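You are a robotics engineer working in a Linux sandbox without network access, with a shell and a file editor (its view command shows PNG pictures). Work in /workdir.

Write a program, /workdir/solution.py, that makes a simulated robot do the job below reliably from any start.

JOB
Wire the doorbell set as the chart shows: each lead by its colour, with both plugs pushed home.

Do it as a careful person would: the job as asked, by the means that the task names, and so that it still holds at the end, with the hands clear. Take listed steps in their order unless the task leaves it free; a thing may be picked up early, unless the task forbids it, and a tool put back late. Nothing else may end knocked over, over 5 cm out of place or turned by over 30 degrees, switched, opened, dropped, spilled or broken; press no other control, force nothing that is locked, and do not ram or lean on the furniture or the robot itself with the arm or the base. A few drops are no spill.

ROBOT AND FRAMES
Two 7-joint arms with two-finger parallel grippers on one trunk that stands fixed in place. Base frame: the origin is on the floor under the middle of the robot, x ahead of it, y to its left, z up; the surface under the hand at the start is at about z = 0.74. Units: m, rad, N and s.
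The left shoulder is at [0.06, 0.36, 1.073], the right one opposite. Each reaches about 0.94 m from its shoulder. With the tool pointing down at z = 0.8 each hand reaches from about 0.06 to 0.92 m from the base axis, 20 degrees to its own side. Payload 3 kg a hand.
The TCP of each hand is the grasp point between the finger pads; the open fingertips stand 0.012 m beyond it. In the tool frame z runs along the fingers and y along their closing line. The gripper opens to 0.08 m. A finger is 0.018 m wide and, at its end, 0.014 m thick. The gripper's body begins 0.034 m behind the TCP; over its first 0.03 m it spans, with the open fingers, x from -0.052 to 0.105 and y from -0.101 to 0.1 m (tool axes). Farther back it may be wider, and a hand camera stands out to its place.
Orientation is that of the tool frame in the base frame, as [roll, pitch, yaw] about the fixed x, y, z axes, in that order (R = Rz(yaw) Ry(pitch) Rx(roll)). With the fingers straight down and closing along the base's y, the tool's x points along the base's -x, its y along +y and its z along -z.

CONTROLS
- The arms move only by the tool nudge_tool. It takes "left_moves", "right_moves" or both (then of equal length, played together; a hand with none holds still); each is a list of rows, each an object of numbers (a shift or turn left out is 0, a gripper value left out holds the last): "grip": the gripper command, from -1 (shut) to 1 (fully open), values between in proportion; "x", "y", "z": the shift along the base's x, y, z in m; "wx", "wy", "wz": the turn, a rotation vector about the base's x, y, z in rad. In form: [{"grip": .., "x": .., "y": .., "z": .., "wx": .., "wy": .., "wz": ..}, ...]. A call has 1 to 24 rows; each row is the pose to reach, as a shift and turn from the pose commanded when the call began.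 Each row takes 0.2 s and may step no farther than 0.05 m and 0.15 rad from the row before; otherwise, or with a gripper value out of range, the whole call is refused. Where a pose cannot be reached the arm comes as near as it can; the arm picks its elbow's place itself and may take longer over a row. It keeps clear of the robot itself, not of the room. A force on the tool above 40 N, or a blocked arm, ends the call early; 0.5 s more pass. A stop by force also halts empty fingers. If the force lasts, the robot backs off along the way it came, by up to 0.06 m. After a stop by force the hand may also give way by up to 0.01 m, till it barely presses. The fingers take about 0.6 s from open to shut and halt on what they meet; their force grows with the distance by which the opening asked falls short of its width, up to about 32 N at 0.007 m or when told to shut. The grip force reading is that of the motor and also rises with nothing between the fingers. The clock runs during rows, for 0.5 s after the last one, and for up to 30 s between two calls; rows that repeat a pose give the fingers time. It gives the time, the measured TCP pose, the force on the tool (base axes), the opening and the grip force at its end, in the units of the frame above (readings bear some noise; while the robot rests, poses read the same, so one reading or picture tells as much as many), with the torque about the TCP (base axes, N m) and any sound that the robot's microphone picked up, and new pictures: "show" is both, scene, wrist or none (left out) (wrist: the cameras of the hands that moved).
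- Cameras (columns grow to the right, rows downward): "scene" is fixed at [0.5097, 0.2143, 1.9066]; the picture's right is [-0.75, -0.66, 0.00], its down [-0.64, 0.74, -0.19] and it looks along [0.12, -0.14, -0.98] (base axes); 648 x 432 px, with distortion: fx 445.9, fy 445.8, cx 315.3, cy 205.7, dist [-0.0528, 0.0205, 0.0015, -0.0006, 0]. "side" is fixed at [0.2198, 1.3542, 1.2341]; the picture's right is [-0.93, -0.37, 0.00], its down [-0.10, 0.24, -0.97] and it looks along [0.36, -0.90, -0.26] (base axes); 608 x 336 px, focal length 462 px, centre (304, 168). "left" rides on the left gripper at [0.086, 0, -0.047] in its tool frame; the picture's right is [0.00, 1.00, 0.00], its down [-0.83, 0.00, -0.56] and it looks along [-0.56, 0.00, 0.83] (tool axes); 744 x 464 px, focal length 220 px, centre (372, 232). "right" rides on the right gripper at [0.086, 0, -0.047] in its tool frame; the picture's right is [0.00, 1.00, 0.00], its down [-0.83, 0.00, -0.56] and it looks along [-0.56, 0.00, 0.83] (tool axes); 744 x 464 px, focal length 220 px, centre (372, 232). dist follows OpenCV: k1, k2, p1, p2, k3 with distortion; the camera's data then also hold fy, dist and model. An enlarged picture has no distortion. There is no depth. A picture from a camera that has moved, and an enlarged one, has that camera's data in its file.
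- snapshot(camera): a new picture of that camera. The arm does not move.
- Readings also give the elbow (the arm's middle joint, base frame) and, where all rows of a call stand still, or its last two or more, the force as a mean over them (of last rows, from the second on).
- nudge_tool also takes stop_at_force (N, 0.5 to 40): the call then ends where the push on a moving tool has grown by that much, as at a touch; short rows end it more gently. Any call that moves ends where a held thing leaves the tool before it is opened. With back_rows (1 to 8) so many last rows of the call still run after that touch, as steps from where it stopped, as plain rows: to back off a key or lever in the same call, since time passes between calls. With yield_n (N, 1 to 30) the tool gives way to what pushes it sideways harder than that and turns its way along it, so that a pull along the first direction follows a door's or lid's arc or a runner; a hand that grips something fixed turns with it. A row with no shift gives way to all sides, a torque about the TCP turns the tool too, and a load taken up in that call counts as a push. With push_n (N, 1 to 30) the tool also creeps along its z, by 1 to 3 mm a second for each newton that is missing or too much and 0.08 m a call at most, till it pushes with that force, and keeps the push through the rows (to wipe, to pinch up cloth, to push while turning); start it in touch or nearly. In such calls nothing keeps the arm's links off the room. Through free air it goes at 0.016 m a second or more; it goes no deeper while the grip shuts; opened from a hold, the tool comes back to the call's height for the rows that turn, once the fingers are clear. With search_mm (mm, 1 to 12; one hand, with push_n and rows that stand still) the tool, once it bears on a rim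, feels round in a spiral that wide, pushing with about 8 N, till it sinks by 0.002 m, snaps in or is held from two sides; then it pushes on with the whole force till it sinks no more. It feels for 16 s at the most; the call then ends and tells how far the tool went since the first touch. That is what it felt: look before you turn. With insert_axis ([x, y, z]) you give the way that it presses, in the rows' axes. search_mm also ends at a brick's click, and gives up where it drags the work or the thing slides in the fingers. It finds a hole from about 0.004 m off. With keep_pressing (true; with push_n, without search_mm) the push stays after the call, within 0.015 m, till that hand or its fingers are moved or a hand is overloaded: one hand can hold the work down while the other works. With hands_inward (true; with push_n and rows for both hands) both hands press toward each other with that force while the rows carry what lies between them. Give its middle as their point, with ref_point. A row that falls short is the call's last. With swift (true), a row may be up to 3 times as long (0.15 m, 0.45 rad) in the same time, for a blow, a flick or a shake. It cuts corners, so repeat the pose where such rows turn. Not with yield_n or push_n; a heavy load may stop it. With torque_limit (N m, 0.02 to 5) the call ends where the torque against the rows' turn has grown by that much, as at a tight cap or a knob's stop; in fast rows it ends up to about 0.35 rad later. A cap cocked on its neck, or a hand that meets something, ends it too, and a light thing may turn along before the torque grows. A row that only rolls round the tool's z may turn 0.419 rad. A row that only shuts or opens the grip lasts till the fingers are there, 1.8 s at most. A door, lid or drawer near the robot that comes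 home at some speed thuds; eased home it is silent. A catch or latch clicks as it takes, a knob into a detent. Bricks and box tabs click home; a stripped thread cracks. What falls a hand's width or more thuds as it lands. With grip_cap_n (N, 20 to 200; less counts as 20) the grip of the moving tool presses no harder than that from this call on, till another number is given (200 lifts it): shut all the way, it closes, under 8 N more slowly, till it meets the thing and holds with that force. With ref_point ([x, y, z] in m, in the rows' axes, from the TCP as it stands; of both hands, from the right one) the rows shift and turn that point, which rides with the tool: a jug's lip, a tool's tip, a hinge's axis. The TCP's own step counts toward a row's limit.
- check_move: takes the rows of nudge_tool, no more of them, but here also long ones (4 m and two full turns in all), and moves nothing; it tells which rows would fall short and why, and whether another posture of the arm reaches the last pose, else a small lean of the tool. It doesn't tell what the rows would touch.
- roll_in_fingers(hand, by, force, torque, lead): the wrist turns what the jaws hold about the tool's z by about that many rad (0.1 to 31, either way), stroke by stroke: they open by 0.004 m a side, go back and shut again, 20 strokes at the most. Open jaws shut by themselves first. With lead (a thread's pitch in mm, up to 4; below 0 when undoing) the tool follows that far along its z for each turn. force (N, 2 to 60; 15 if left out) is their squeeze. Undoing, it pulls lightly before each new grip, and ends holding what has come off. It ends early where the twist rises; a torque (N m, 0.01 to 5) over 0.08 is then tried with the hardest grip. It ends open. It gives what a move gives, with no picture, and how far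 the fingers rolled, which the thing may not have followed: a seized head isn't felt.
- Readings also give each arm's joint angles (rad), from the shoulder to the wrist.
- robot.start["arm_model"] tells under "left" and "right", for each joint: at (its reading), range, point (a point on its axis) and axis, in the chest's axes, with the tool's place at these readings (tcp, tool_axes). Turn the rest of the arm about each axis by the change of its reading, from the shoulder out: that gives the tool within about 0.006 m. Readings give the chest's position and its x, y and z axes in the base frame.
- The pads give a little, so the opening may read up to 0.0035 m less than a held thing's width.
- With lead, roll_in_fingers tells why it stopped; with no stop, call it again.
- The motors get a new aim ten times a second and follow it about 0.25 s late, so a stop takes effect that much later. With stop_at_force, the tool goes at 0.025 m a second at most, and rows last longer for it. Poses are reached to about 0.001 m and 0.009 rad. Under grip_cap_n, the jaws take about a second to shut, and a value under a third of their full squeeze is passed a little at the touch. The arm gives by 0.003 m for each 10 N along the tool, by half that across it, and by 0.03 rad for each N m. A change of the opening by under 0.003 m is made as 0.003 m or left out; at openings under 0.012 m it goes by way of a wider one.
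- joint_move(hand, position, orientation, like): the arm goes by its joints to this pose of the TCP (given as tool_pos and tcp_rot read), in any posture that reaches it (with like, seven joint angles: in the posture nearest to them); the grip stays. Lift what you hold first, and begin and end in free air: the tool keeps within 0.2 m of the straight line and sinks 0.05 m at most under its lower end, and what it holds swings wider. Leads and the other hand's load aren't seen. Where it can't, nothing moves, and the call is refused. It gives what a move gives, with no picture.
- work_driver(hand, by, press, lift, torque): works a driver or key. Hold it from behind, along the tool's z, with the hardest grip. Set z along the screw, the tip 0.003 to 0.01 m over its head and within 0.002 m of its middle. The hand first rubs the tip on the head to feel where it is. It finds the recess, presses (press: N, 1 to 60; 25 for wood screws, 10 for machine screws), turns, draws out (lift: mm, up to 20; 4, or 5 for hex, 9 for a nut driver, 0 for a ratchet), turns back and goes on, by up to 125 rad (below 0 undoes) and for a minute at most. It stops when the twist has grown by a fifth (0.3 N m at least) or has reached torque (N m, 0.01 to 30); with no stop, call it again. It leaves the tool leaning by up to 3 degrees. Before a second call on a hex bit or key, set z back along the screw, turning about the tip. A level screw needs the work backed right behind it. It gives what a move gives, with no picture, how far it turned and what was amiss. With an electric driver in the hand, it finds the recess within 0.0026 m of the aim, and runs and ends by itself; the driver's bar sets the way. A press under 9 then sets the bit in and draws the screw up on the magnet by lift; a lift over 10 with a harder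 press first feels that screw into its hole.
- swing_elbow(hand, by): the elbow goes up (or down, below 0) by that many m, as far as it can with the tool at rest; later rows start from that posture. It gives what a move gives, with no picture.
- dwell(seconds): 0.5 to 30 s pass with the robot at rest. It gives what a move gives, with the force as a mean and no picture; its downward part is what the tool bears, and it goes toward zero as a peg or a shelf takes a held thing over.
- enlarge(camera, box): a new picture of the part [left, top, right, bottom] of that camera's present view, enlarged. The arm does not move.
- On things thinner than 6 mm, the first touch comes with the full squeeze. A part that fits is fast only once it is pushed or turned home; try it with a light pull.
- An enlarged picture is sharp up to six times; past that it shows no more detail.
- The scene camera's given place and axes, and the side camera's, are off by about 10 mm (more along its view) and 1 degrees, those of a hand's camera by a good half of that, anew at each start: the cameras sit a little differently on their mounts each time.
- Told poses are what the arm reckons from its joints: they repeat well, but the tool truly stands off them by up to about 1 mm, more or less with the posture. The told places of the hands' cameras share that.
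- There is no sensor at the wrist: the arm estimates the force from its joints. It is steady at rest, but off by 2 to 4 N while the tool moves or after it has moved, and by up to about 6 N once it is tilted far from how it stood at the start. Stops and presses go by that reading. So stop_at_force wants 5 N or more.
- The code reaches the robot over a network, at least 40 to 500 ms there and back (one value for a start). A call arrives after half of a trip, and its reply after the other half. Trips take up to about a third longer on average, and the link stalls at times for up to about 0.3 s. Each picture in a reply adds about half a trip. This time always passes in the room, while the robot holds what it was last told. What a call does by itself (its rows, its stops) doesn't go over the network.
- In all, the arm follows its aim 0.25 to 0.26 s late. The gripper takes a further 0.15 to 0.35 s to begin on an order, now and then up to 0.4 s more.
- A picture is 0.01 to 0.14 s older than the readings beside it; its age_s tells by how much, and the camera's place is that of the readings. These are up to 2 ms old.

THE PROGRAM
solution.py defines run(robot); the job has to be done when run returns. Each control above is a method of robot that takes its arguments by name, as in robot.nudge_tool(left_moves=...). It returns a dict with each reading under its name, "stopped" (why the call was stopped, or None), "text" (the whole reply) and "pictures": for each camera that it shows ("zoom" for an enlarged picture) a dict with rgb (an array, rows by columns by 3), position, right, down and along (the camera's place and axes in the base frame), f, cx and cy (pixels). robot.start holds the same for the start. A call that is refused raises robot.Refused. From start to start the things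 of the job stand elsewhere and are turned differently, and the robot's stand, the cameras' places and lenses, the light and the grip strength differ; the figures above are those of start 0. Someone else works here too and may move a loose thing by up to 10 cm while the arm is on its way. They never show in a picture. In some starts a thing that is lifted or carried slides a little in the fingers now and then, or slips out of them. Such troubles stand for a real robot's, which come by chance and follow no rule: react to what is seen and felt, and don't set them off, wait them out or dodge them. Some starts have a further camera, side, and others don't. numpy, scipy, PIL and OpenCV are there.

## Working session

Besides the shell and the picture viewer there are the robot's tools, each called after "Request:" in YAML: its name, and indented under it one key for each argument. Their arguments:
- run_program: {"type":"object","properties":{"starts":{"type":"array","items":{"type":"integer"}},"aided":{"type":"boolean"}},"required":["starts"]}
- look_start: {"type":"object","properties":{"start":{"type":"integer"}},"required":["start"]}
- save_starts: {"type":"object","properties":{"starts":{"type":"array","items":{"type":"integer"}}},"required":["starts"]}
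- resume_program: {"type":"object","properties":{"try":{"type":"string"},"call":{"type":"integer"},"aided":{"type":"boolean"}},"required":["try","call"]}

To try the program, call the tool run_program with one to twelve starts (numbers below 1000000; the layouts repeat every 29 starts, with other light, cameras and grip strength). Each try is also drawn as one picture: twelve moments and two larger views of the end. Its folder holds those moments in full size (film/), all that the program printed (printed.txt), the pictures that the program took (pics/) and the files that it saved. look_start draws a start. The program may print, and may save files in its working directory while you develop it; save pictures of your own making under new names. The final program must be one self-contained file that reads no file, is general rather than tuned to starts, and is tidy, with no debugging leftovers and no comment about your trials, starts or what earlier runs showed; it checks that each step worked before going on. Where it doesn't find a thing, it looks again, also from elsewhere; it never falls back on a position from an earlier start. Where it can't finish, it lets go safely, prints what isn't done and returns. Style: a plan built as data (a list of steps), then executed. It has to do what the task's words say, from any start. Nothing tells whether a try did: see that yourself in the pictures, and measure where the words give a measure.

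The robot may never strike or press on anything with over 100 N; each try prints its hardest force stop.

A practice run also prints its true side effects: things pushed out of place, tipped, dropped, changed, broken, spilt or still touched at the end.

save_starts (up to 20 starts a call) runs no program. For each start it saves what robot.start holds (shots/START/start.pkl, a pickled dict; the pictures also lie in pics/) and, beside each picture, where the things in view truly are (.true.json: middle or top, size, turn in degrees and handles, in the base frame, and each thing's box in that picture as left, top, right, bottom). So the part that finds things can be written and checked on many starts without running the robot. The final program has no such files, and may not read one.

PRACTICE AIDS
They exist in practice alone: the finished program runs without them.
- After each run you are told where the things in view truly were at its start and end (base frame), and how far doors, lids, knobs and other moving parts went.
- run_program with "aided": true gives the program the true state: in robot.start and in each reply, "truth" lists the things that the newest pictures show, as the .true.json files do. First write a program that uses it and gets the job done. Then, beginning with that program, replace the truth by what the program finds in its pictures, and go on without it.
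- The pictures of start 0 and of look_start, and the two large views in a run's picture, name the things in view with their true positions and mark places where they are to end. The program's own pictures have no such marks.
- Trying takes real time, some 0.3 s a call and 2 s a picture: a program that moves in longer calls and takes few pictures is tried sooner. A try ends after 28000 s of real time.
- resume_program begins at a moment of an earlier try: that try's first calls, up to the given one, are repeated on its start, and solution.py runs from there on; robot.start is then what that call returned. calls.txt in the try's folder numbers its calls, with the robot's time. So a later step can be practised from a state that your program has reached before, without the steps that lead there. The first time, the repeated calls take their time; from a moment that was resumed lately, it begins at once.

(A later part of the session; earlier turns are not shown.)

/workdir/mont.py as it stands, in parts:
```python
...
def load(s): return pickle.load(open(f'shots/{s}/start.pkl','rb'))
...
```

View /workdir/view/scene0.png

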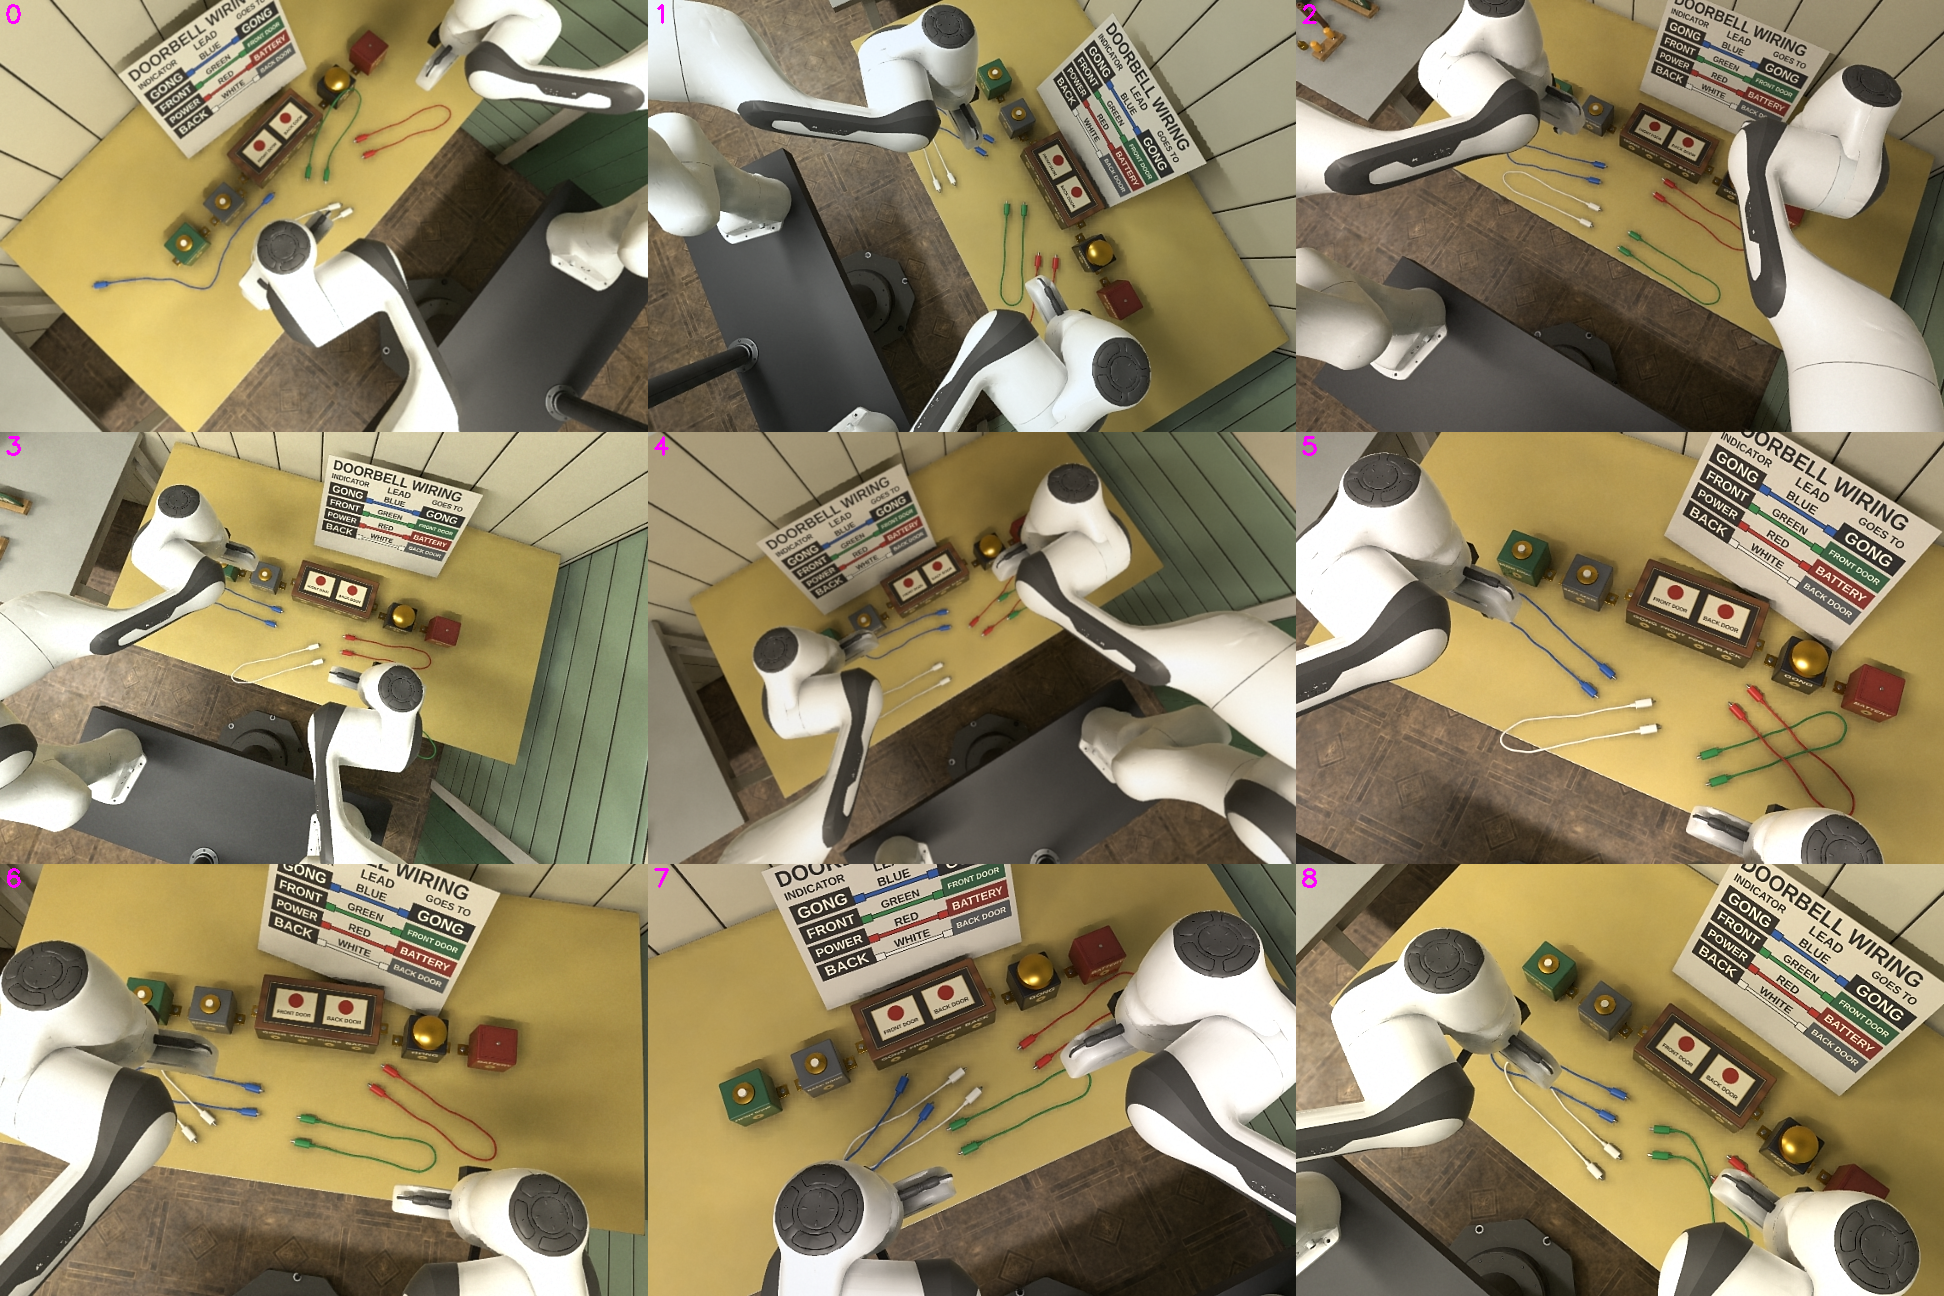

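View /workdir/view/scene9.png

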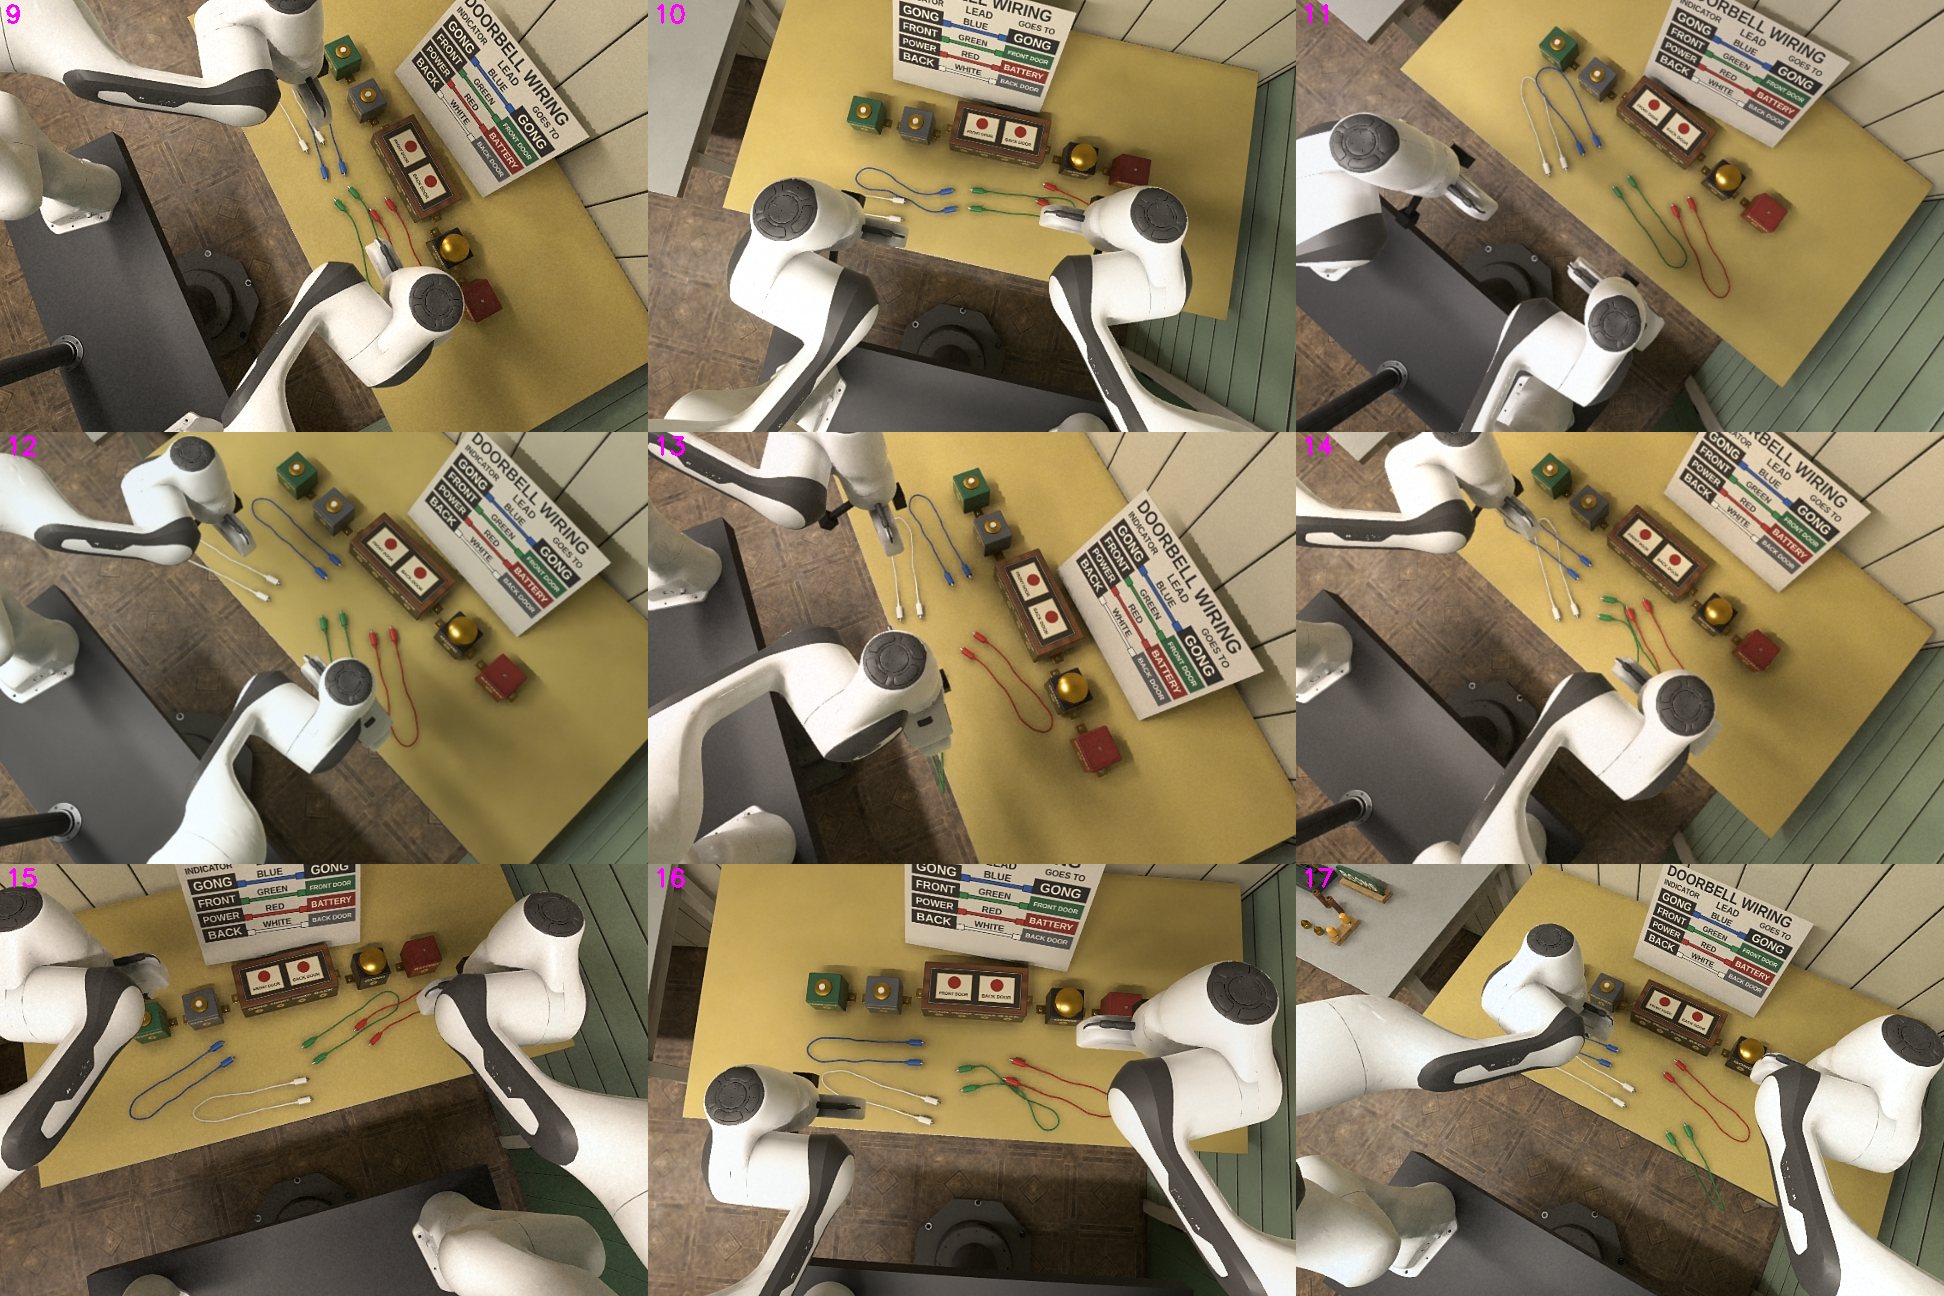

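View /workdir/view/scene18.png

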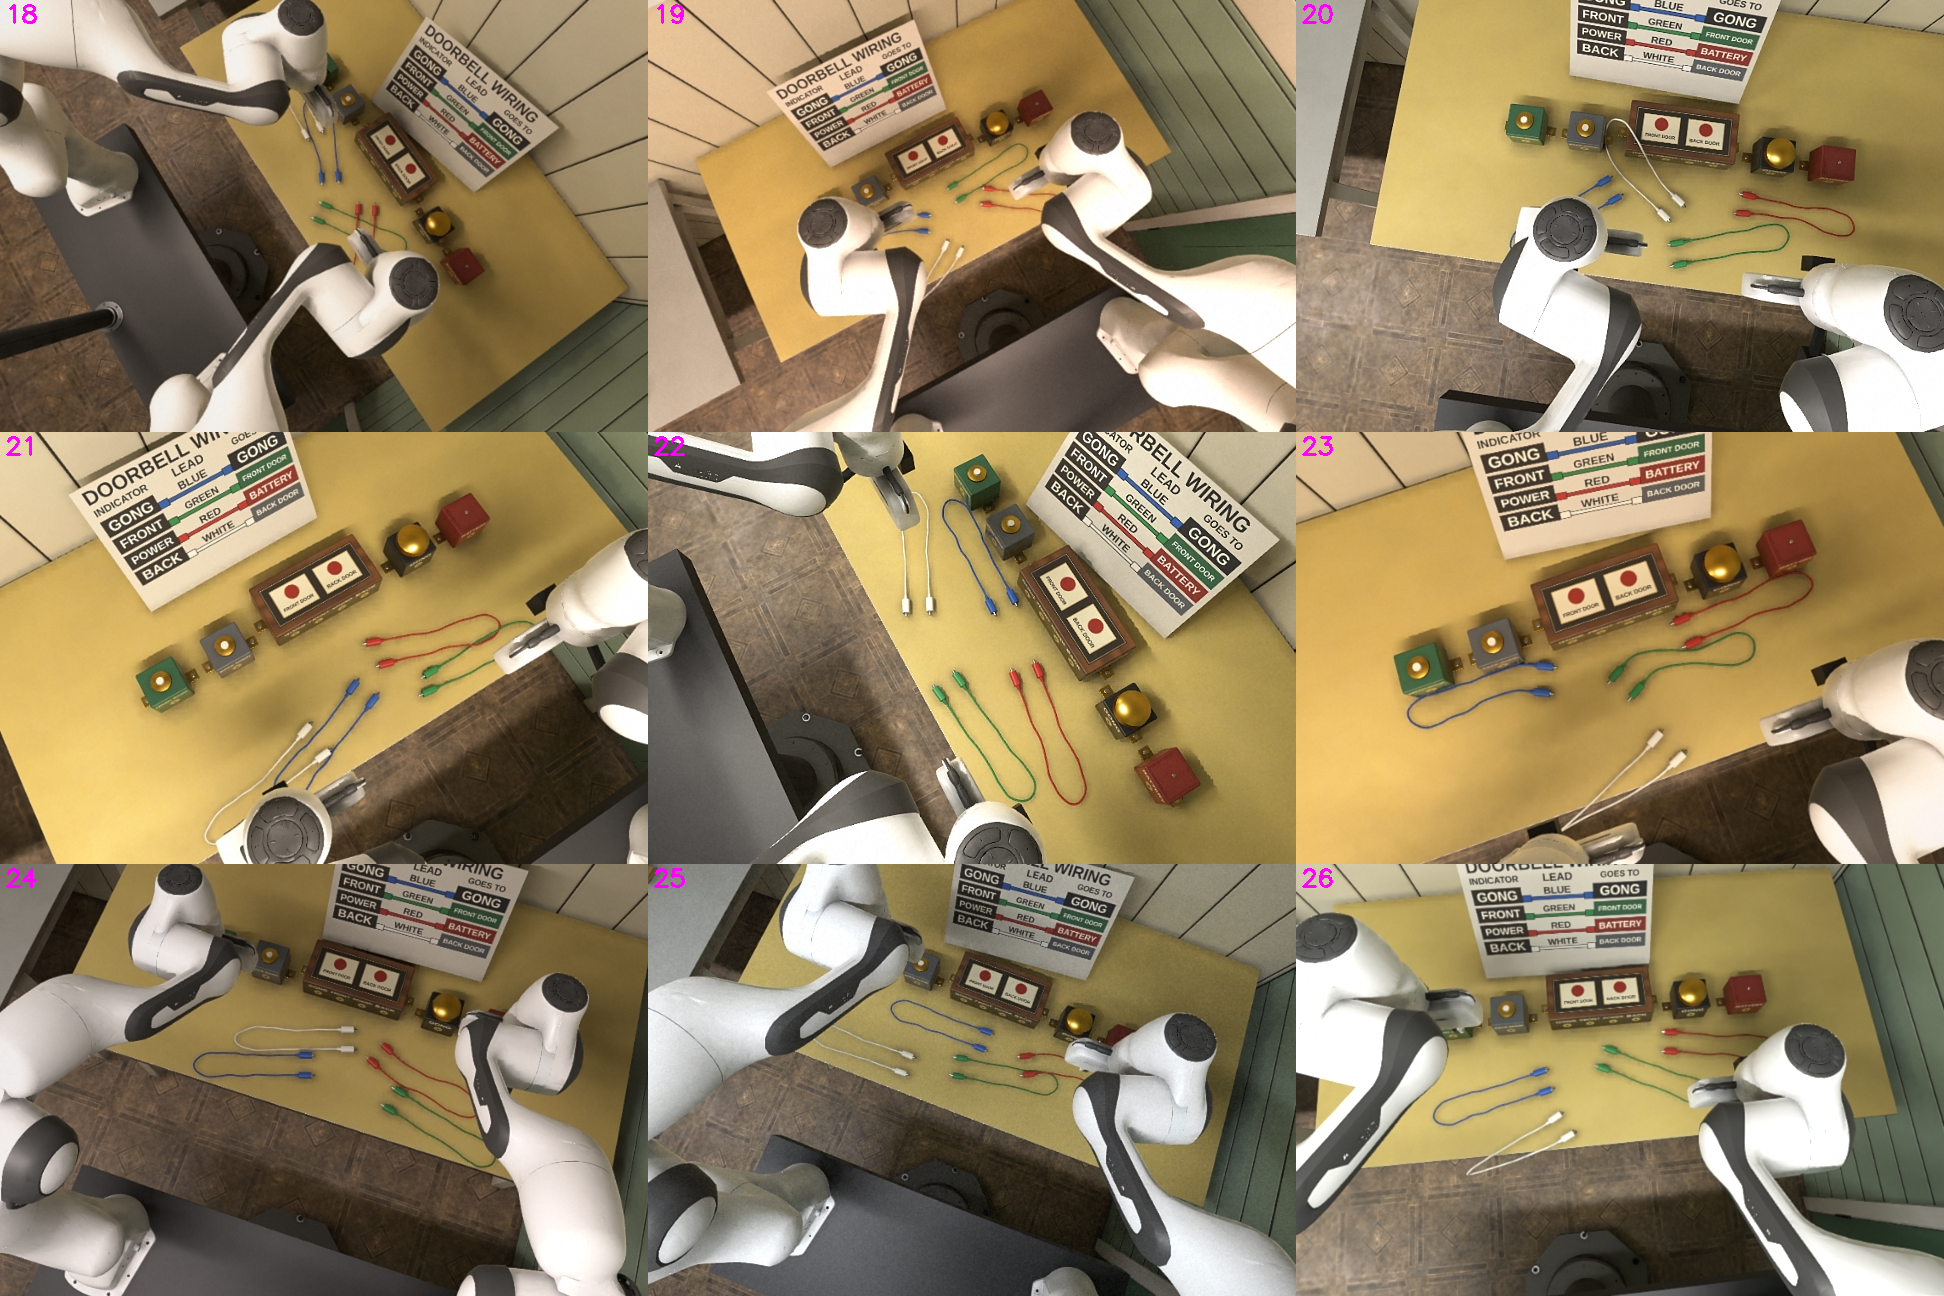

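```bash
cd /workdir; cat > tr.py <<'EOF'
import json, pickle
for s in range(40):
    th={}
    for c in ['scene','left','right','side']:
        for t in json.load(open(f'shots/{s}/pics/000_{c}.true.json'))['things']:
            th[(t['name'],tuple(t['centre']))]=t
    d=pickle.load(open(f'shots/{s}/start.pkl','rb'))
    print(s,list(d['pictures']),d['left_tool_pos'],d['right_tool_pos'],d['chest position'],d['pictures']['left']['f'],d['pictures']['left']['rgb'].shape, set(k[0] for k in th)-{a+b for a in ['red','green','blue','white'] for b in [' plug',' lead']})
    print('    ',' | '.join(f"{k[0][0]} {k[1][0]:.3f} {k[1][1]:.3f} {k[1][2]:.3f} t{t['tilt']}" for k,t in sorted(th.items()) if 'plug' in k[0]))
EOF
python3 tr.py
```

```text
0 ['scene', 'right', 'left', 'side'] [0.5683, 0.1951, 1.0738] [0.6031, -0.3339, 1.0522] [-0.0, 0.0, 1.0731] 219.7 (464, 744, 3) set()
     b 0.748 0.102 0.747 t90 | b 0.920 0.557 0.748 t90 | g 0.675 -0.050 0.747 t90 | g 0.717 -0.022 0.747 t90 | r 0.626 -0.172 0.747 t90 | r 0.672 -0.192 0.747 t90 | w 0.568 -0.006 0.747 t90 | w 0.603 0.003 0.747 t90
1 ['scene', 'right', 'left', 'side'] [0.6033, 0.2294, 1.0558] [0.5756, -0.2382, 1.0833] [0.0, -0.0001, 1.0731] 219.7 (464, 744, 3) set()
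     b 0.682 0.207 0.747 t90 | b 0.721 0.231 0.747 t90 | g 0.666 0.021 0.747 t90 | g 0.709 -0.005 0.747 t90 | r 0.674 -0.149 0.747 t90 | r 0.715 -0.178 0.747 t90 | w 0.521 0.176 0.747 t90 | w 0.567 0.174 0.747 t90
2 ['scene', 'right', 'left', 'side'] [0.5402, 0.22, 1.1123] [0.6496, -0.227, 1.1057] [-0.0001, 0.0, 1.073] 219.7 (464, 744, 3) set()
     b 0.598 0.151 0.747 t90 | b 0.646 0.162 0.747 t90 | g 0.464 -0.020 0.747 t90 | g 0.513 -0.023 0.747 t90 | r 0.642 -0.030 0.747 t90 | r 0.692 -0.036 0.747 t90 | w 0.481 0.109 0.747 t90 | w 0.531 0.112 0.747 t90
3 ['scene', 'right', 'left', 'side'] [0.6683, 0.1593, 1.0087] [0.475, -0.2792, 1.0286] [0.0001, -0.0001, 1.073] 219.7 (464, 744, 3) set()
     b 0.583 0.035 0.747 t90 | b 0.633 0.032 0.747 t90 | g 0.469 -0.343 0.748 t90 | g 0.509 -0.372 0.748 t90 | r 0.566 -0.224 0.747 t90 | r 0.616 -0.219 0.747 t90 | w 0.511 -0.145 0.747 t90 | w 0.553 -0.118 0.747 t90
4 ['scene', 'right', 'left', 'side'] [0.5834, 0.1449, 1.0232] [0.5528, -0.3343, 1.0895] [-0.0, 0.0001, 1.0732] 219.7 (464, 744, 3) {'wiring chart'}
     b 0.584 -0.105 0.747 t90 | b 0.630 -0.124 0.747 t90 | g 0.507 -0.311 0.747 t90 | g 0.573 -0.315 0.747 t90 | r 0.505 -0.215 0.747 t90 | r 0.552 -0.193 0.747 t90 | w 0.441 -0.021 0.747 t90 | w 0.491 -0.024 0.747 t90
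5 ['scene', 'right', 'left', 'side'] [0.6052, 0.1822, 1.0604] [0.4552, -0.3202, 1.0144] [0.0, -0.0, 1.0729] 219.7 (464, 744, 3) set()
     b 0.623 0.004 0.747 t90 | b 0.670 -0.013 0.747 t90 | g 0.559 -0.280 0.747 t90 | g 0.598 -0.248 0.747 t90 | r 0.692 -0.270 0.747 t90 | r 0.738 -0.291 0.748 t89 | w 0.596 -0.128 0.747 t90 | w 0.638 -0.101 0.747 t90
6 ['scene', 'right', 'left', 'side'] [0.6195, 0.2255, 1.1071] [0.4884, -0.2231, 1.0328] [0.0, -0.0001, 1.0731] 219.7 (464, 744, 3) set()
     b 0.620 0.134 0.747 t90 | b 0.670 0.135 0.747 t90 | g 0.573 0.018 0.747 t90 | g 0.622 0.014 0.747 t90 | r 0.701 -0.119 0.747 t90 | r 0.746 -0.141 0.747 t90 | w 0.559 0.246 0.747 t90 | w 0.597 0.215 0.747 t90
7 ['scene', 'right', 'left', 'side'] [0.4992, 0.1432, 1.0522] [0.5666, -0.238, 1.0734] [-0.0002, -0.0, 1.073] 219.7 (464, 744, 3) set()
     b 0.666 0.039 0.748 t90 | b 0.733 0.062 0.748 t90 | g 0.570 -0.008 0.747 t90 | g 0.620 -0.006 0.747 t90 | r 0.666 -0.205 0.747 t90 | r 0.715 -0.193 0.747 t90 | w 0.659 -0.054 0.747 t90 | w 0.708 -0.041 0.747 t90
8 ['scene', 'right', 'left', 'side'] [0.5102, 0.1566, 1.0542] [0.5328, -0.2817, 1.0773] [-0.0001, 0.0, 1.073] 219.7 (464, 744, 3) set()
     b 0.555 0.012 0.747 t90 | b 0.604 0.021 0.747 t90 | g 0.557 -0.116 0.747 t90 | g 0.599 -0.088 0.747 t90 | r 0.584 -0.238 0.747 t90 | r 0.634 -0.241 0.747 t90 | w 0.458 -0.034 0.747 t90 | w 0.508 -0.037 0.747 t90
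9 ['scene', 'right', 'left', 'side'] [0.6211, 0.2159, 1.0767] [0.6093, -0.2037, 1.022] [0.0001, 0.0, 1.073] 219.7 (464, 744, 3) set()
     b 0.630 0.122 0.747 t90 | b 0.679 0.112 0.747 t90 | g 0.626 0.025 0.747 t90 | g 0.675 0.038 0.747 t90 | r 0.695 -0.040 0.747 t90 | r 0.745 -0.032 0.747 t90 | w 0.614 0.213 0.747 t90 | w 0.663 0.215 0.748 t89
10 ['scene', 'right', 'left', 'side'] [0.467, 0.2415, 1.0875] [0.5592, -0.1772, 1.034] [-0.0, -0.0001, 1.073] 219.7 (464, 744, 3) set()
     b 0.567 0.106 0.747 t90 | b 0.613 0.126 0.747 t90 | g 0.584 0.038 0.747 t90 | g 0.634 0.044 0.747 t90 | r 0.639 -0.135 0.748 t89 | r 0.687 -0.145 0.747 t90 | w 0.511 0.243 0.747 t90 | w 0.561 0.247 0.747 t90
11 ['scene', 'right', 'left', 'side'] [0.4059, 0.0625, 1.1098] [0.4209, -0.2934, 1.0203] [-0.0, 0.0, 1.0729] 219.7 (464, 744, 3) set()
     b 0.640 0.008 0.747 t90 | b 0.686 -0.014 0.747 t90 | g 0.612 -0.150 0.747 t90 | g 0.660 -0.162 0.747 t90 | r 0.674 -0.304 0.747 t90 | r 0.718 -0.326 0.747 t90 | w 0.538 0.043 0.747 t90 | w 0.580 0.017 0.747 t90
12 ['scene', 'right', 'left', 'side'] [0.5381, 0.1852, 1.0133] [0.4703, -0.2582, 1.0223] [0.0001, -0.0001, 1.0729] 219.7 (464, 744, 3) set()
     b 0.687 0.047 0.747 t90 | b 0.737 0.050 0.747 t90 | g 0.602 -0.055 0.747 t90 | g 0.645 -0.080 0.747 t90 | r 0.666 -0.166 0.747 t90 | r 0.709 -0.191 0.747 t90 | w 0.537 0.100 0.747 t90 | w 0.584 0.116 0.747 t90
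13 ['scene', 'right', 'left', 'side'] [0.5592, 0.1233, 1.0158] [0.5077, -0.2304, 1.0202] [-0.0, 0.0001, 1.073] 219.7 (464, 744, 3) set()
     b 0.671 0.077 0.747 t90 | b 0.721 0.081 0.747 t90 | g 0.511 -0.141 0.747 t90 | g 0.558 -0.161 0.747 t90 | r 0.640 -0.123 0.747 t90 | r 0.683 -0.097 0.747 t90 | w 0.523 0.038 0.747 t90 | w 0.571 0.026 0.747 t90
14 ['scene', 'right', 'left', 'side'] [0.6143, 0.1271, 1.0054] [0.5306, -0.3616, 1.0601] [0.0001, -0.0, 1.0731] 219.7 (464, 744, 3) set()
     b 0.655 0.003 0.747 t90 | b 0.704 0.005 0.747 t90 | g 0.625 -0.141 0.747 t90 | g 0.667 -0.116 0.747 t90 | r 0.677 -0.184 0.747 t90 | r 0.724 -0.202 0.747 t90 | w 0.545 -0.038 0.747 t90 | w 0.586 -0.067 0.747 t90
15 ['scene', 'right', 'left', 'side'] [0.6468, 0.1779, 1.0685] [0.4878, -0.4177, 1.0651] [-0.0, 0.0001, 1.073] 219.7 (464, 744, 3) set()
     b 0.575 0.065 0.747 t90 | b 0.622 0.082 0.747 t90 | g 0.524 -0.164 0.747 t90 | g 0.571 -0.147 0.747 t90 | r 0.537 -0.315 0.747 t90 | r 0.583 -0.290 0.747 t90 | w 0.430 -0.099 0.747 t90 | w 0.480 -0.101 0.747 t90
16 ['scene', 'right', 'left', 'side'] [0.5305, 0.346, 1.0167] [0.6606, -0.182, 1.1108] [-0.0001, -0.0, 1.0729] 219.7 (464, 744, 3) set()
     b 0.659 0.206 0.747 t90 | b 0.709 0.208 0.747 t90 | g 0.604 0.068 0.747 t90 | g 0.652 0.081 0.747 t90 | r 0.628 -0.035 0.747 t90 | r 0.676 -0.049 0.747 t90 | w 0.521 0.171 0.747 t90 | w 0.570 0.159 0.747 t90
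17 ['scene', 'right', 'left', 'side'] [0.5883, 0.2047, 1.0082] [0.6094, -0.261, 1.0921] [0.0002, -0.0001, 1.0731] 219.7 (464, 744, 3) set()
     b 0.624 0.146 0.747 t90 | b 0.674 0.149 0.747 t90 | g 0.517 -0.111 0.748 t90 | g 0.556 -0.144 0.747 t90 | r 0.670 -0.034 0.747 t90 | r 0.718 -0.049 0.747 t90 | w 0.540 0.057 0.747 t90 | w 0.590 0.054 0.747 t90
18 ['scene', 'right', 'left', 'side'] [0.615, 0.1225, 1.0417] [0.5223, -0.294, 1.0541] [-0.0002, 0.0001, 1.0731] 219.7 (464, 744, 3) set()
     b 0.580 -0.001 0.747 t90 | b 0.624 -0.025 0.747 t90 | g 0.501 -0.104 0.747 t90 | g 0.545 -0.078 0.747 t90 | r 0.616 -0.140 0.748 t89 | r 0.656 -0.171 0.747 t90 | w 0.614 0.140 0.747 t90 | w 0.664 0.135 0.747 t90
19 ['scene', 'right', 'left', 'side'] [0.5987, 0.1174, 1.056] [0.5333, -0.2763, 1.0575] [-0.0001, 0.0001, 1.0731] 219.7 (464, 744, 3) set()
     b 0.588 0.052 0.747 t90 | b 0.630 0.025 0.747 t90 | g 0.623 -0.099 0.747 t90 | g 0.673 -0.095 0.747 t90 | r 0.569 -0.162 0.747 t90 | r 0.610 -0.190 0.747 t90 | w 0.477 -0.018 0.747 t90 | w 0.516 0.012 0.747 t90
20 ['scene', 'right', 'left', 'side'] [0.5627, 0.1957, 1.0202] [0.5268, -0.1528, 1.0806] [0.0, -0.0, 1.0731] 219.7 (464, 744, 3) set()
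     b 0.672 0.153 0.747 t90 | b 0.711 0.184 0.747 t90 | g 0.540 -0.017 0.747 t90 | g 0.589 -0.004 0.747 t90 | r 0.679 -0.152 0.747 t90 | r 0.723 -0.162 0.747 t90 | w 0.650 0.035 0.747 t90 | w 0.690 0.005 0.747 t90
21 ['scene', 'right', 'left', 'side'] [0.473, 0.222, 1.0286] [0.5067, -0.2188, 1.0723] [-0.0001, -0.0001, 1.0729] 219.7 (464, 744, 3) set()
     b 0.581 -0.011 0.747 t90 | b 0.627 0.008 0.747 t90 | g 0.540 -0.123 0.747 t90 | g 0.571 -0.147 0.747 t90 | r 0.633 -0.079 0.747 t90 | r 0.686 -0.080 0.747 t90 | w 0.540 0.130 0.747 t90 | w 0.600 0.136 0.747 t90
22 ['scene', 'right', 'left', 'side'] [0.5927, 0.1976, 1.0429] [0.4754, -0.3323, 1.081] [-0.0002, -0.0, 1.0731] 219.7 (464, 744, 3) set()
     b 0.703 0.023 0.747 t90 | b 0.753 0.019 0.747 t90 | g 0.519 -0.086 0.747 t90 | g 0.568 -0.081 0.747 t90 | r 0.667 -0.135 0.747 t90 | r 0.717 -0.143 0.747 t90 | w 0.547 0.112 0.747 t90 | w 0.592 0.090 0.747 t90
23 ['scene', 'right', 'left', 'side'] [0.4079, 0.0472, 1.06] [0.4709, -0.3349, 1.0591] [-0.0001, -0.0001, 1.0729] 219.7 (464, 744, 3) set()
     b 0.659 0.039 0.747 t90 | b 0.705 0.018 0.747 t90 | g 0.604 -0.129 0.747 t90 | g 0.647 -0.104 0.747 t90 | r 0.656 -0.262 0.747 t90 | r 0.705 -0.257 0.747 t90 | w 0.461 -0.158 0.747 t90 | w 0.509 -0.132 0.747 t90
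24 ['scene', 'right', 'left', 'side'] [0.6221, 0.2971, 1.0219] [0.6217, -0.3075, 1.0185] [-0.0, 0.0001, 1.0731] 219.7 (464, 744, 3) set()
     b 0.524 0.070 0.747 t90 | b 0.572 0.085 0.747 t90 | g 0.507 -0.145 0.747 t90 | g 0.555 -0.157 0.747 t90 | r 0.605 -0.076 0.747 t90 | r 0.650 -0.098 0.747 t90 | w 0.618 -0.006 0.747 t90 | w 0.666 0.008 0.747 t90
25 ['scene', 'right', 'left', 'side'] [0.6071, 0.3191, 1.0695] [0.5399, -0.195, 1.0374] [-0.0001, -0.0001, 1.0728] 219.7 (464, 744, 3) set()
     b 0.574 0.067 0.747 t90 | b 0.624 0.067 0.747 t90 | g 0.480 0.094 0.747 t90 | g 0.529 0.102 0.747 t90 | r 0.553 -0.082 0.747 t90 | r 0.599 -0.058 0.747 t90 | w 0.436 0.240 0.747 t90 | w 0.486 0.241 0.747 t90
26 ['scene', 'right', 'left', 'side'] [0.6768, 0.1658, 1.0745] [0.5239, -0.3519, 1.0086] [-0.0001, -0.0, 1.073] 219.7 (464, 744, 3) set()
     b 0.625 0.019 0.747 t90 | b 0.674 0.030 0.747 t90 | g 0.668 -0.124 0.747 t90 | g 0.713 -0.146 0.747 t90 | r 0.695 -0.292 0.747 t90 | r 0.744 -0.299 0.747 t90 | w 0.513 -0.025 0.747 t90 | w 0.560 0.001 0.747 t90
27 ['scene', 'right', 'left', 'side'] [0.6446, 0.2159, 1.0906] [0.5422, -0.2421, 1.0614] [-0.0001, -0.0001, 1.0729] 219.7 (464, 744, 3) set()
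     b 0.635 0.089 0.747 t90 | b 0.683 0.085 0.747 t90 | g 0.552 -0.076 0.747 t90 | g 0.602 -0.071 0.747 t90 | r 0.657 -0.050 0.747 t90 | r 0.702 -0.028 0.747 t90 | w 0.546 0.175 0.747 t90 | w 0.589 0.158 0.747 t90
28 ['scene', 'right', 'left', 'side'] [0.5662, 0.1247, 1.0789] [0.4476, -0.2704, 1.0861] [-0.0, 0.0, 1.0731] 219.7 (464, 744, 3) set()
     b 0.619 0.039 0.747 t90 | b 0.668 0.050 0.747 t90 | g 0.485 -0.157 0.747 t90 | g 0.533 -0.170 0.747 t90 | r 0.642 -0.111 0.747 t90 | r 0.687 -0.091 0.747 t90 | w 0.543 -0.095 0.747 t90 | w 0.585 -0.068 0.747 t90
29 ['scene', 'right', 'left', 'side'] [0.6631, 0.1922, 1.0538] [0.506, -0.2248, 1.0379] [-0.0, -0.0001, 1.073] 219.7 (464, 744, 3) set()
     b 0.748 0.102 0.747 t90 | b 0.920 0.557 0.748 t90 | g 0.675 -0.050 0.747 t90 | g 0.717 -0.022 0.747 t90 | r 0.626 -0.172 0.747 t90 | r 0.672 -0.192 0.747 t90 | w 0.568 -0.006 0.747 t90 | w 0.603 0.003 0.747 t90
30 ['scene', 'right', 'left', 'side'] [0.4819, 0.2367, 1.0608] [0.6051, -0.1791, 1.0737] [-0.0001, 0.0001, 1.0732] 219.7 (464, 744, 3) set()
     b 0.682 0.207 0.747 t90 | b 0.721 0.231 0.747 t90 | g 0.666 0.021 0.747 t90 | g 0.709 -0.005 0.747 t90 | r 0.674 -0.149 0.747 t90 | r 0.715 -0.178 0.747 t90 | w 0.521 0.176 0.747 t90 | w 0.567 0.174 0.747 t90
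31 ['scene', 'right', 'left', 'side'] [0.466, 0.272, 1.0304] [0.6225, -0.2084, 1.0565] [0.0001, -0.0, 1.0728] 219.7 (464, 744, 3) set()
     b 0.598 0.151 0.747 t90 | b 0.646 0.162 0.747 t90 | g 0.464 -0.020 0.747 t90 | g 0.513 -0.023 0.747 t90 | r 0.642 -0.030 0.747 t90 | r 0.692 -0.036 0.747 t90 | w 0.481 0.109 0.747 t90 | w 0.531 0.112 0.747 t90
32 ['scene', 'right', 'left', 'side'] [0.4061, 0.0592, 1.0497] [0.4423, -0.3903, 1.1045] [-0.0, 0.0, 1.0729] 219.7 (464, 744, 3) set()
     b 0.583 0.035 0.747 t90 | b 0.633 0.032 0.747 t90 | g 0.469 -0.343 0.748 t90 | g 0.509 -0.372 0.748 t90 | r 0.566 -0.224 0.747 t90 | r 0.616 -0.219 0.747 t90 | w 0.511 -0.145 0.747 t90 | w 0.553 -0.118 0.747 t90
33 ['scene', 'right', 'left', 'side'] [0.6508, 0.1536, 1.0322] [0.4851, -0.3702, 1.099] [0.0, 0.0001, 1.0729] 219.7 (464, 744, 3) {'wiring chart'}
     b 0.584 -0.105 0.747 t90 | b 0.630 -0.124 0.747 t90 | g 0.507 -0.311 0.747 t90 | g 0.573 -0.315 0.747 t90 | r 0.505 -0.215 0.747 t90 | r 0.552 -0.193 0.747 t90 | w 0.441 -0.021 0.747 t90 | w 0.491 -0.024 0.747 t90
34 ['scene', 'right', 'left', 'side'] [0.5056, 0.1172, 1.1027] [0.4207, -0.3058, 1.0728] [0.0, -0.0001, 1.0731] 219.7 (464, 744, 3) set()
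     b 0.623 0.004 0.747 t90 | b 0.670 -0.013 0.747 t90 | g 0.559 -0.280 0.747 t90 | g 0.598 -0.248 0.747 t90 | r 0.692 -0.270 0.747 t90 | r 0.738 -0.291 0.748 t89 | w 0.596 -0.128 0.747 t90 | w 0.638 -0.101 0.747 t90
35 ['scene', 'right', 'left', 'side'] [0.5407, 0.2608, 1.0913] [0.4783, -0.2249, 1.097] [0.0003, 0.0, 1.0731] 219.7 (464, 744, 3) set()
     b 0.620 0.134 0.747 t90 | b 0.670 0.135 0.747 t90 | g 0.573 0.018 0.747 t90 | g 0.622 0.014 0.747 t90 | r 0.701 -0.119 0.747 t90 | r 0.746 -0.141 0.747 t90 | w 0.559 0.246 0.747 t90 | w 0.597 0.215 0.747 t90
36 ['scene', 'right', 'left', 'side'] [0.621, 0.1717, 1.1029] [0.6158, -0.2301, 1.1036] [0.0001, 0.0001, 1.0729] 219.7 (464, 744, 3) set()
     b 0.666 0.039 0.748 t90 | b 0.733 0.062 0.748 t90 | g 0.570 -0.008 0.747 t90 | g 0.620 -0.006 0.747 t90 | r 0.666 -0.205 0.747 t90 | r 0.715 -0.193 0.747 t90 | w 0.659 -0.054 0.747 t90 | w 0.708 -0.041 0.747 t90
37 ['scene', 'right', 'left', 'side'] [0.554, 0.2012, 1.037] [0.5852, -0.3041, 1.0898] [0.0001, -0.0001, 1.0728] 219.7 (464, 744, 3) set()
     b 0.555 0.011 0.747 t90 | b 0.604 0.021 0.747 t90 | g 0.557 -0.116 0.747 t90 | g 0.599 -0.089 0.747 t90 | r 0.584 -0.238 0.747 t90 | r 0.634 -0.241 0.747 t90 | w 0.458 -0.034 0.747 t90 | w 0.508 -0.037 0.747 t90
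38 ['scene', 'right', 'left', 'side'] [0.624, 0.2319, 1.0788] [0.6017, -0.2525, 1.1095] [0.0001, 0.0001, 1.0729] 219.7 (464, 744, 3) set()
     b 0.630 0.122 0.747 t90 | b 0.679 0.112 0.747 t90 | g 0.626 0.025 0.747 t90 | g 0.675 0.038 0.747 t90 | r 0.695 -0.040 0.747 t90 | r 0.745 -0.032 0.747 t90 | w 0.614 0.213 0.747 t90 | w 0.663 0.215 0.748 t89
39 ['scene', 'right', 'left', 'side'] [0.5411, 0.2976, 1.0235] [0.52, -0.1868, 1.0822] [0.0, -0.0001, 1.0728] 219.7 (464, 744, 3) set()
     b 0.567 0.107 0.747 t90 | b 0.613 0.127 0.747 t90 | g 0.584 0.038 0.747 t90 | g 0.634 0.044 0.747 t90 | r 0.639 -0.135 0.748 t89 | r 0.687 -0.145 0.747 t90 | w 0.511 0.243 0.747 t90 | w 0.561 0.247 0.747 t90
```

```bash
cd /workdir; cat > base.py <<'EOF'
import numpy as np, cv2, pickle, time
from scipy.spatial.transform import Rotation as Rot

def down(yaw=0.0, pitch=0.0):
    """Fingers down, camera toward the robot; yaw about z; pitch>0: fingertips swing forward."""
    R0 = np.array([[-1., 0, 0], [0, 1, 0], [0, 0, -1]])
    return Rot.from_euler('z', yaw).as_matrix() @ Rot.from_euler('y', -pitch).as_matrix() @ R0

class Bot:
    def __init__(s, robot):
        s.r = robot; s.last = robot.start
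    def pose(s, h):
        return np.array(s.last[h + '_tool_pos']), Rot.from_euler('xyz', s.last[h + '_tcp_rot']).as_matrix()
    def rows(s, h, p, R, step=0.045, turn=0.14, grip=None):
        p0, R0 = s.pose(h)
        d = np.array(p) - p0 if p is not None else np.zeros(3)
        w = Rot.from_matrix(R @ R0.T).as_rotvec() if R is not None else np.zeros(3)
        n = max(1, int(np.ceil(max(np.linalg.norm(d) / step, np.linalg.norm(w) / turn))))
        out = []
        for k in range(1, n + 1):
            a = k / n
            r = dict(zip(('x', 'y', 'z', 'wx', 'wy', 'wz'), map(float, np.r_[d * a, w * a])))
            if grip is not None: r['grip'] = grip
            out.append(r)
        return out
    def move(s, h, p=None, R=None, step=0.045, turn=0.14, grip=None, hold=0, **kw):
        while True:
            rows = s.rows(h, p, R, step, turn, grip)
            rows += [rows[-1]] * hold
            s.last = s.r.nudge_tool(**{h + '_moves': rows[:24]}, **kw)
            if len(rows) <= 24 or s.last['stopped']: return s.last
    def brief(s, h, tag=''):
        l = s.last
        print(tag, l['time_s'], l[h+'_tool_pos'], l[h+'_tcp_rot'], 'F', l[h+'_wrist_force'], 'T', l[h+'_ft_torque'], 'gap', l[h+'_finger_gap'], l[h+'_gripper_force'], l['stopped'])
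EOF
cat base.py > solution.py; cat >> solution.py <<'EOF'

def run(robot):
    b = Bot(robot)
    t=time.time()
    b.move('right', [0.55,-0.4,1.05], down())
    b.move('left', [0.66,0.03,0.90], down(), show='both')
    print(b.last['text']); print(b.last.keys())
    b.move('left', [0.72,0.03,0.80], down(), show='both')
    b.brief('left')
    z = robot.enlarge(camera='left', box=[186,116,558,348])
    print(z['text'], {k:(v if k!='rgb' else v.shape) for k,v in z['pictures']['zoom'].items()})
    z = robot.enlarge(camera='left', box=[310,200,434,277])
    print(z['text'], {k:(v if k!='rgb' else v.shape) for k,v in z['pictures']['zoom'].items()})
    z = robot.enlarge(camera='side', box=[150,0,450,250])
    print(z['text'], {k:(v if k!='rgb' else v.shape) for k,v in z['pictures']['zoom'].items()})
    b.move('left', [0.72,0.27,0.80], down(), show='wrist')
    z = robot.enlarge(camera='left', box=[186,116,558,348])
    b.move('left', [0.6,0.4,1.0], down(), show='none')
    b.move('right', [0.72,-0.2,0.80], down(), show='wrist')
    z = robot.enlarge(camera='right', box=[186,116,558,348])
    z = robot.enlarge(camera='right', box=[186,0,558,232])
    z = robot.enlarge(camera='side', box=[150,0,450,250])
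    print(time.time()-t)
EOF
```

```text
(no output)
```

Request:
run_program:
  starts: [1]
  aided: true

```text
start 1: the program ran to its end; ended at 14 s after 13 calls; force stops 0; side effects: none; picture: runs/003_start1/film.png
truly, at the start (base frame, m): green lead middle [0.61, -0.122, 0.743]; green plug middle [0.666, 0.021, 0.747], turned 142.0 degrees; green plug middle [0.709, -0.005, 0.747], turned -21.0 degrees; white lead middle [0.562, 0.325, 0.743]; white plug middle [0.521, 0.176, 0.747], turned 168.0 degrees; white plug middle [0.567, 0.174, 0.747], turned 173.0 degrees; blue lead middle [0.624, 0.349, 0.744]; blue plug middle [0.682, 0.207, 0.747], turned 34.0 degrees; blue plug middle [0.721, 0.231, 0.747], turned 36.0 degrees; red lead middle [0.607, -0.287, 0.743]; red plug middle [0.674, -0.149, 0.747], turned 138.0 degrees; red plug middle [0.715, -0.178, 0.747], turned 131.0 degrees
truly, at the end (base frame, m): green lead middle [0.61, -0.122, 0.743]; green plug middle [0.666, 0.021, 0.747], turned 142.0 degrees; green plug middle [0.709, -0.005, 0.747], turned -21.0 degrees; white lead middle [0.562, 0.325, 0.743]; white plug middle [0.521, 0.176, 0.747], turned 168.0 degrees; white plug middle [0.567, 0.174, 0.747], turned 173.0 degrees; blue lead middle [0.624, 0.349, 0.744]; blue plug middle [0.682, 0.207, 0.747], turned 34.0 degrees; blue plug middle [0.721, 0.231, 0.747], turned 36.0 degrees; red lead middle [0.607, -0.287, 0.743]; red plug middle [0.674, -0.149, 0.747], turned 138.0 degrees; red plug middle [0.715, -0.178, 0.747], turned 131.0 degrees; wiring chart middle [1.021, 0.096, 0.873], turned -91.0 degrees
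time_s: 3.5
left_tool_pos: [0.6596, 0.0299, 0.9011]
left_tcp_rot: [3.138, -0.002, -3.141]
left_wrist_force: [-0.6, 0.0, -0.2]
left_ft_torque: [0.06, 0.03, -0.1]
left_finger_gap: 0.08
left_gripper_force: 0.0
left_joint angles: [0.37, 0.611, 0.157, 1.649, -0.117, 0.895, 0.572]
left_elbow: [0.286, 0.258, 1.285]
right_tool_pos: [0.5494, -0.3998, 1.0507]
right_tcp_rot: [-3.14, 0.002, 3.14]
right_wrist_force: [-0.1, -0.7, 1.8]
right_ft_torque: [0.07, -0.08, -0.05]
right_finger_gap: 0.08
right_gripper_force: 0.0
right_joint angles: [0.003, -0.145, -0.082, 2.292, -0.016, 0.993, -0.068]
right_elbow: [0.0959, -0.3669, 1.3981]
left joints allow a turn about the tool's z of: [4.538, -1.92]
chest position: [-0.0003, 0.0001, 1.0731]
chest axes: [[1.0, -0.0001, 0.0003], [0.0001, 1.0, -0.0002], [-0.0003, 0.0002, 1.0]]
dict_keys(['stopped', 'text', 'time_s', 'left_tool_pos', 'left_tcp_rot', 'left_wrist_force', 'left_ft_torque', 'left_finger_gap', 'left_gripper_force', 'left_joint angles', 'left_elbow', 'right_tool_pos', 'right_tcp_rot', 'right_wrist_force', 'right_ft_torque', 'right_finger_gap', 'right_gripper_force', 'right_joint angles', 'right_elbow', "left joints allow a turn about the tool's z of", 'chest position', 'chest axes', 'truth', 'pictures'])
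 5.0 [0.7197, 0.0298, 0.7994] [-3.14, 0.0, 3.141] F [-1.2, 1.0, -1.2] T [-0.09, -0.08, -0.02] gap 0.08 0.1 None
2.00 times; it has an f, cx and cy of its own {'position': array([0.6348, 0.0293, 0.844 ]), 'right': array([-0.    ,  1.    , -0.0025]), 'down': array([0.8265, 0.0014, 0.5629]), 'along': array([ 0.5629, -0.002 , -0.8265]), 'f': 439.4, 'cx': 372.0, 'cy': 232.0, 'age_s': 0.034, 'rgb': (464, 744, 3)}
6.00 times; it has an f, cx and cy of its own {'position': array([0.6348, 0.0293, 0.8441]), 'right': array([-0.    ,  1.    , -0.0027]), 'down': array([0.8262, 0.0015, 0.5633]), 'along': array([ 0.5633, -0.0022, -0.8262]), 'f': 1318.3, 'cx': 372.0, 'cy': 193.0, 'age_s': 0.055, 'rgb': (464, 744, 3)}
1.34 times; it has an f, cx and cy of its own {'position': array([0.3   , 0.8108, 1.143 ]), 'right': array([-0.9126, -0.4089,  0.    ]), 'down': array([-0.1303,  0.2909, -0.9478]), 'along': array([ 0.3876, -0.865 , -0.3187]), 'f': 582.8, 'cx': 309.4, 'cy': 225.8, 'age_s': 0.097, 'rgb': (336, 608, 3)}
23.54258894920349
```

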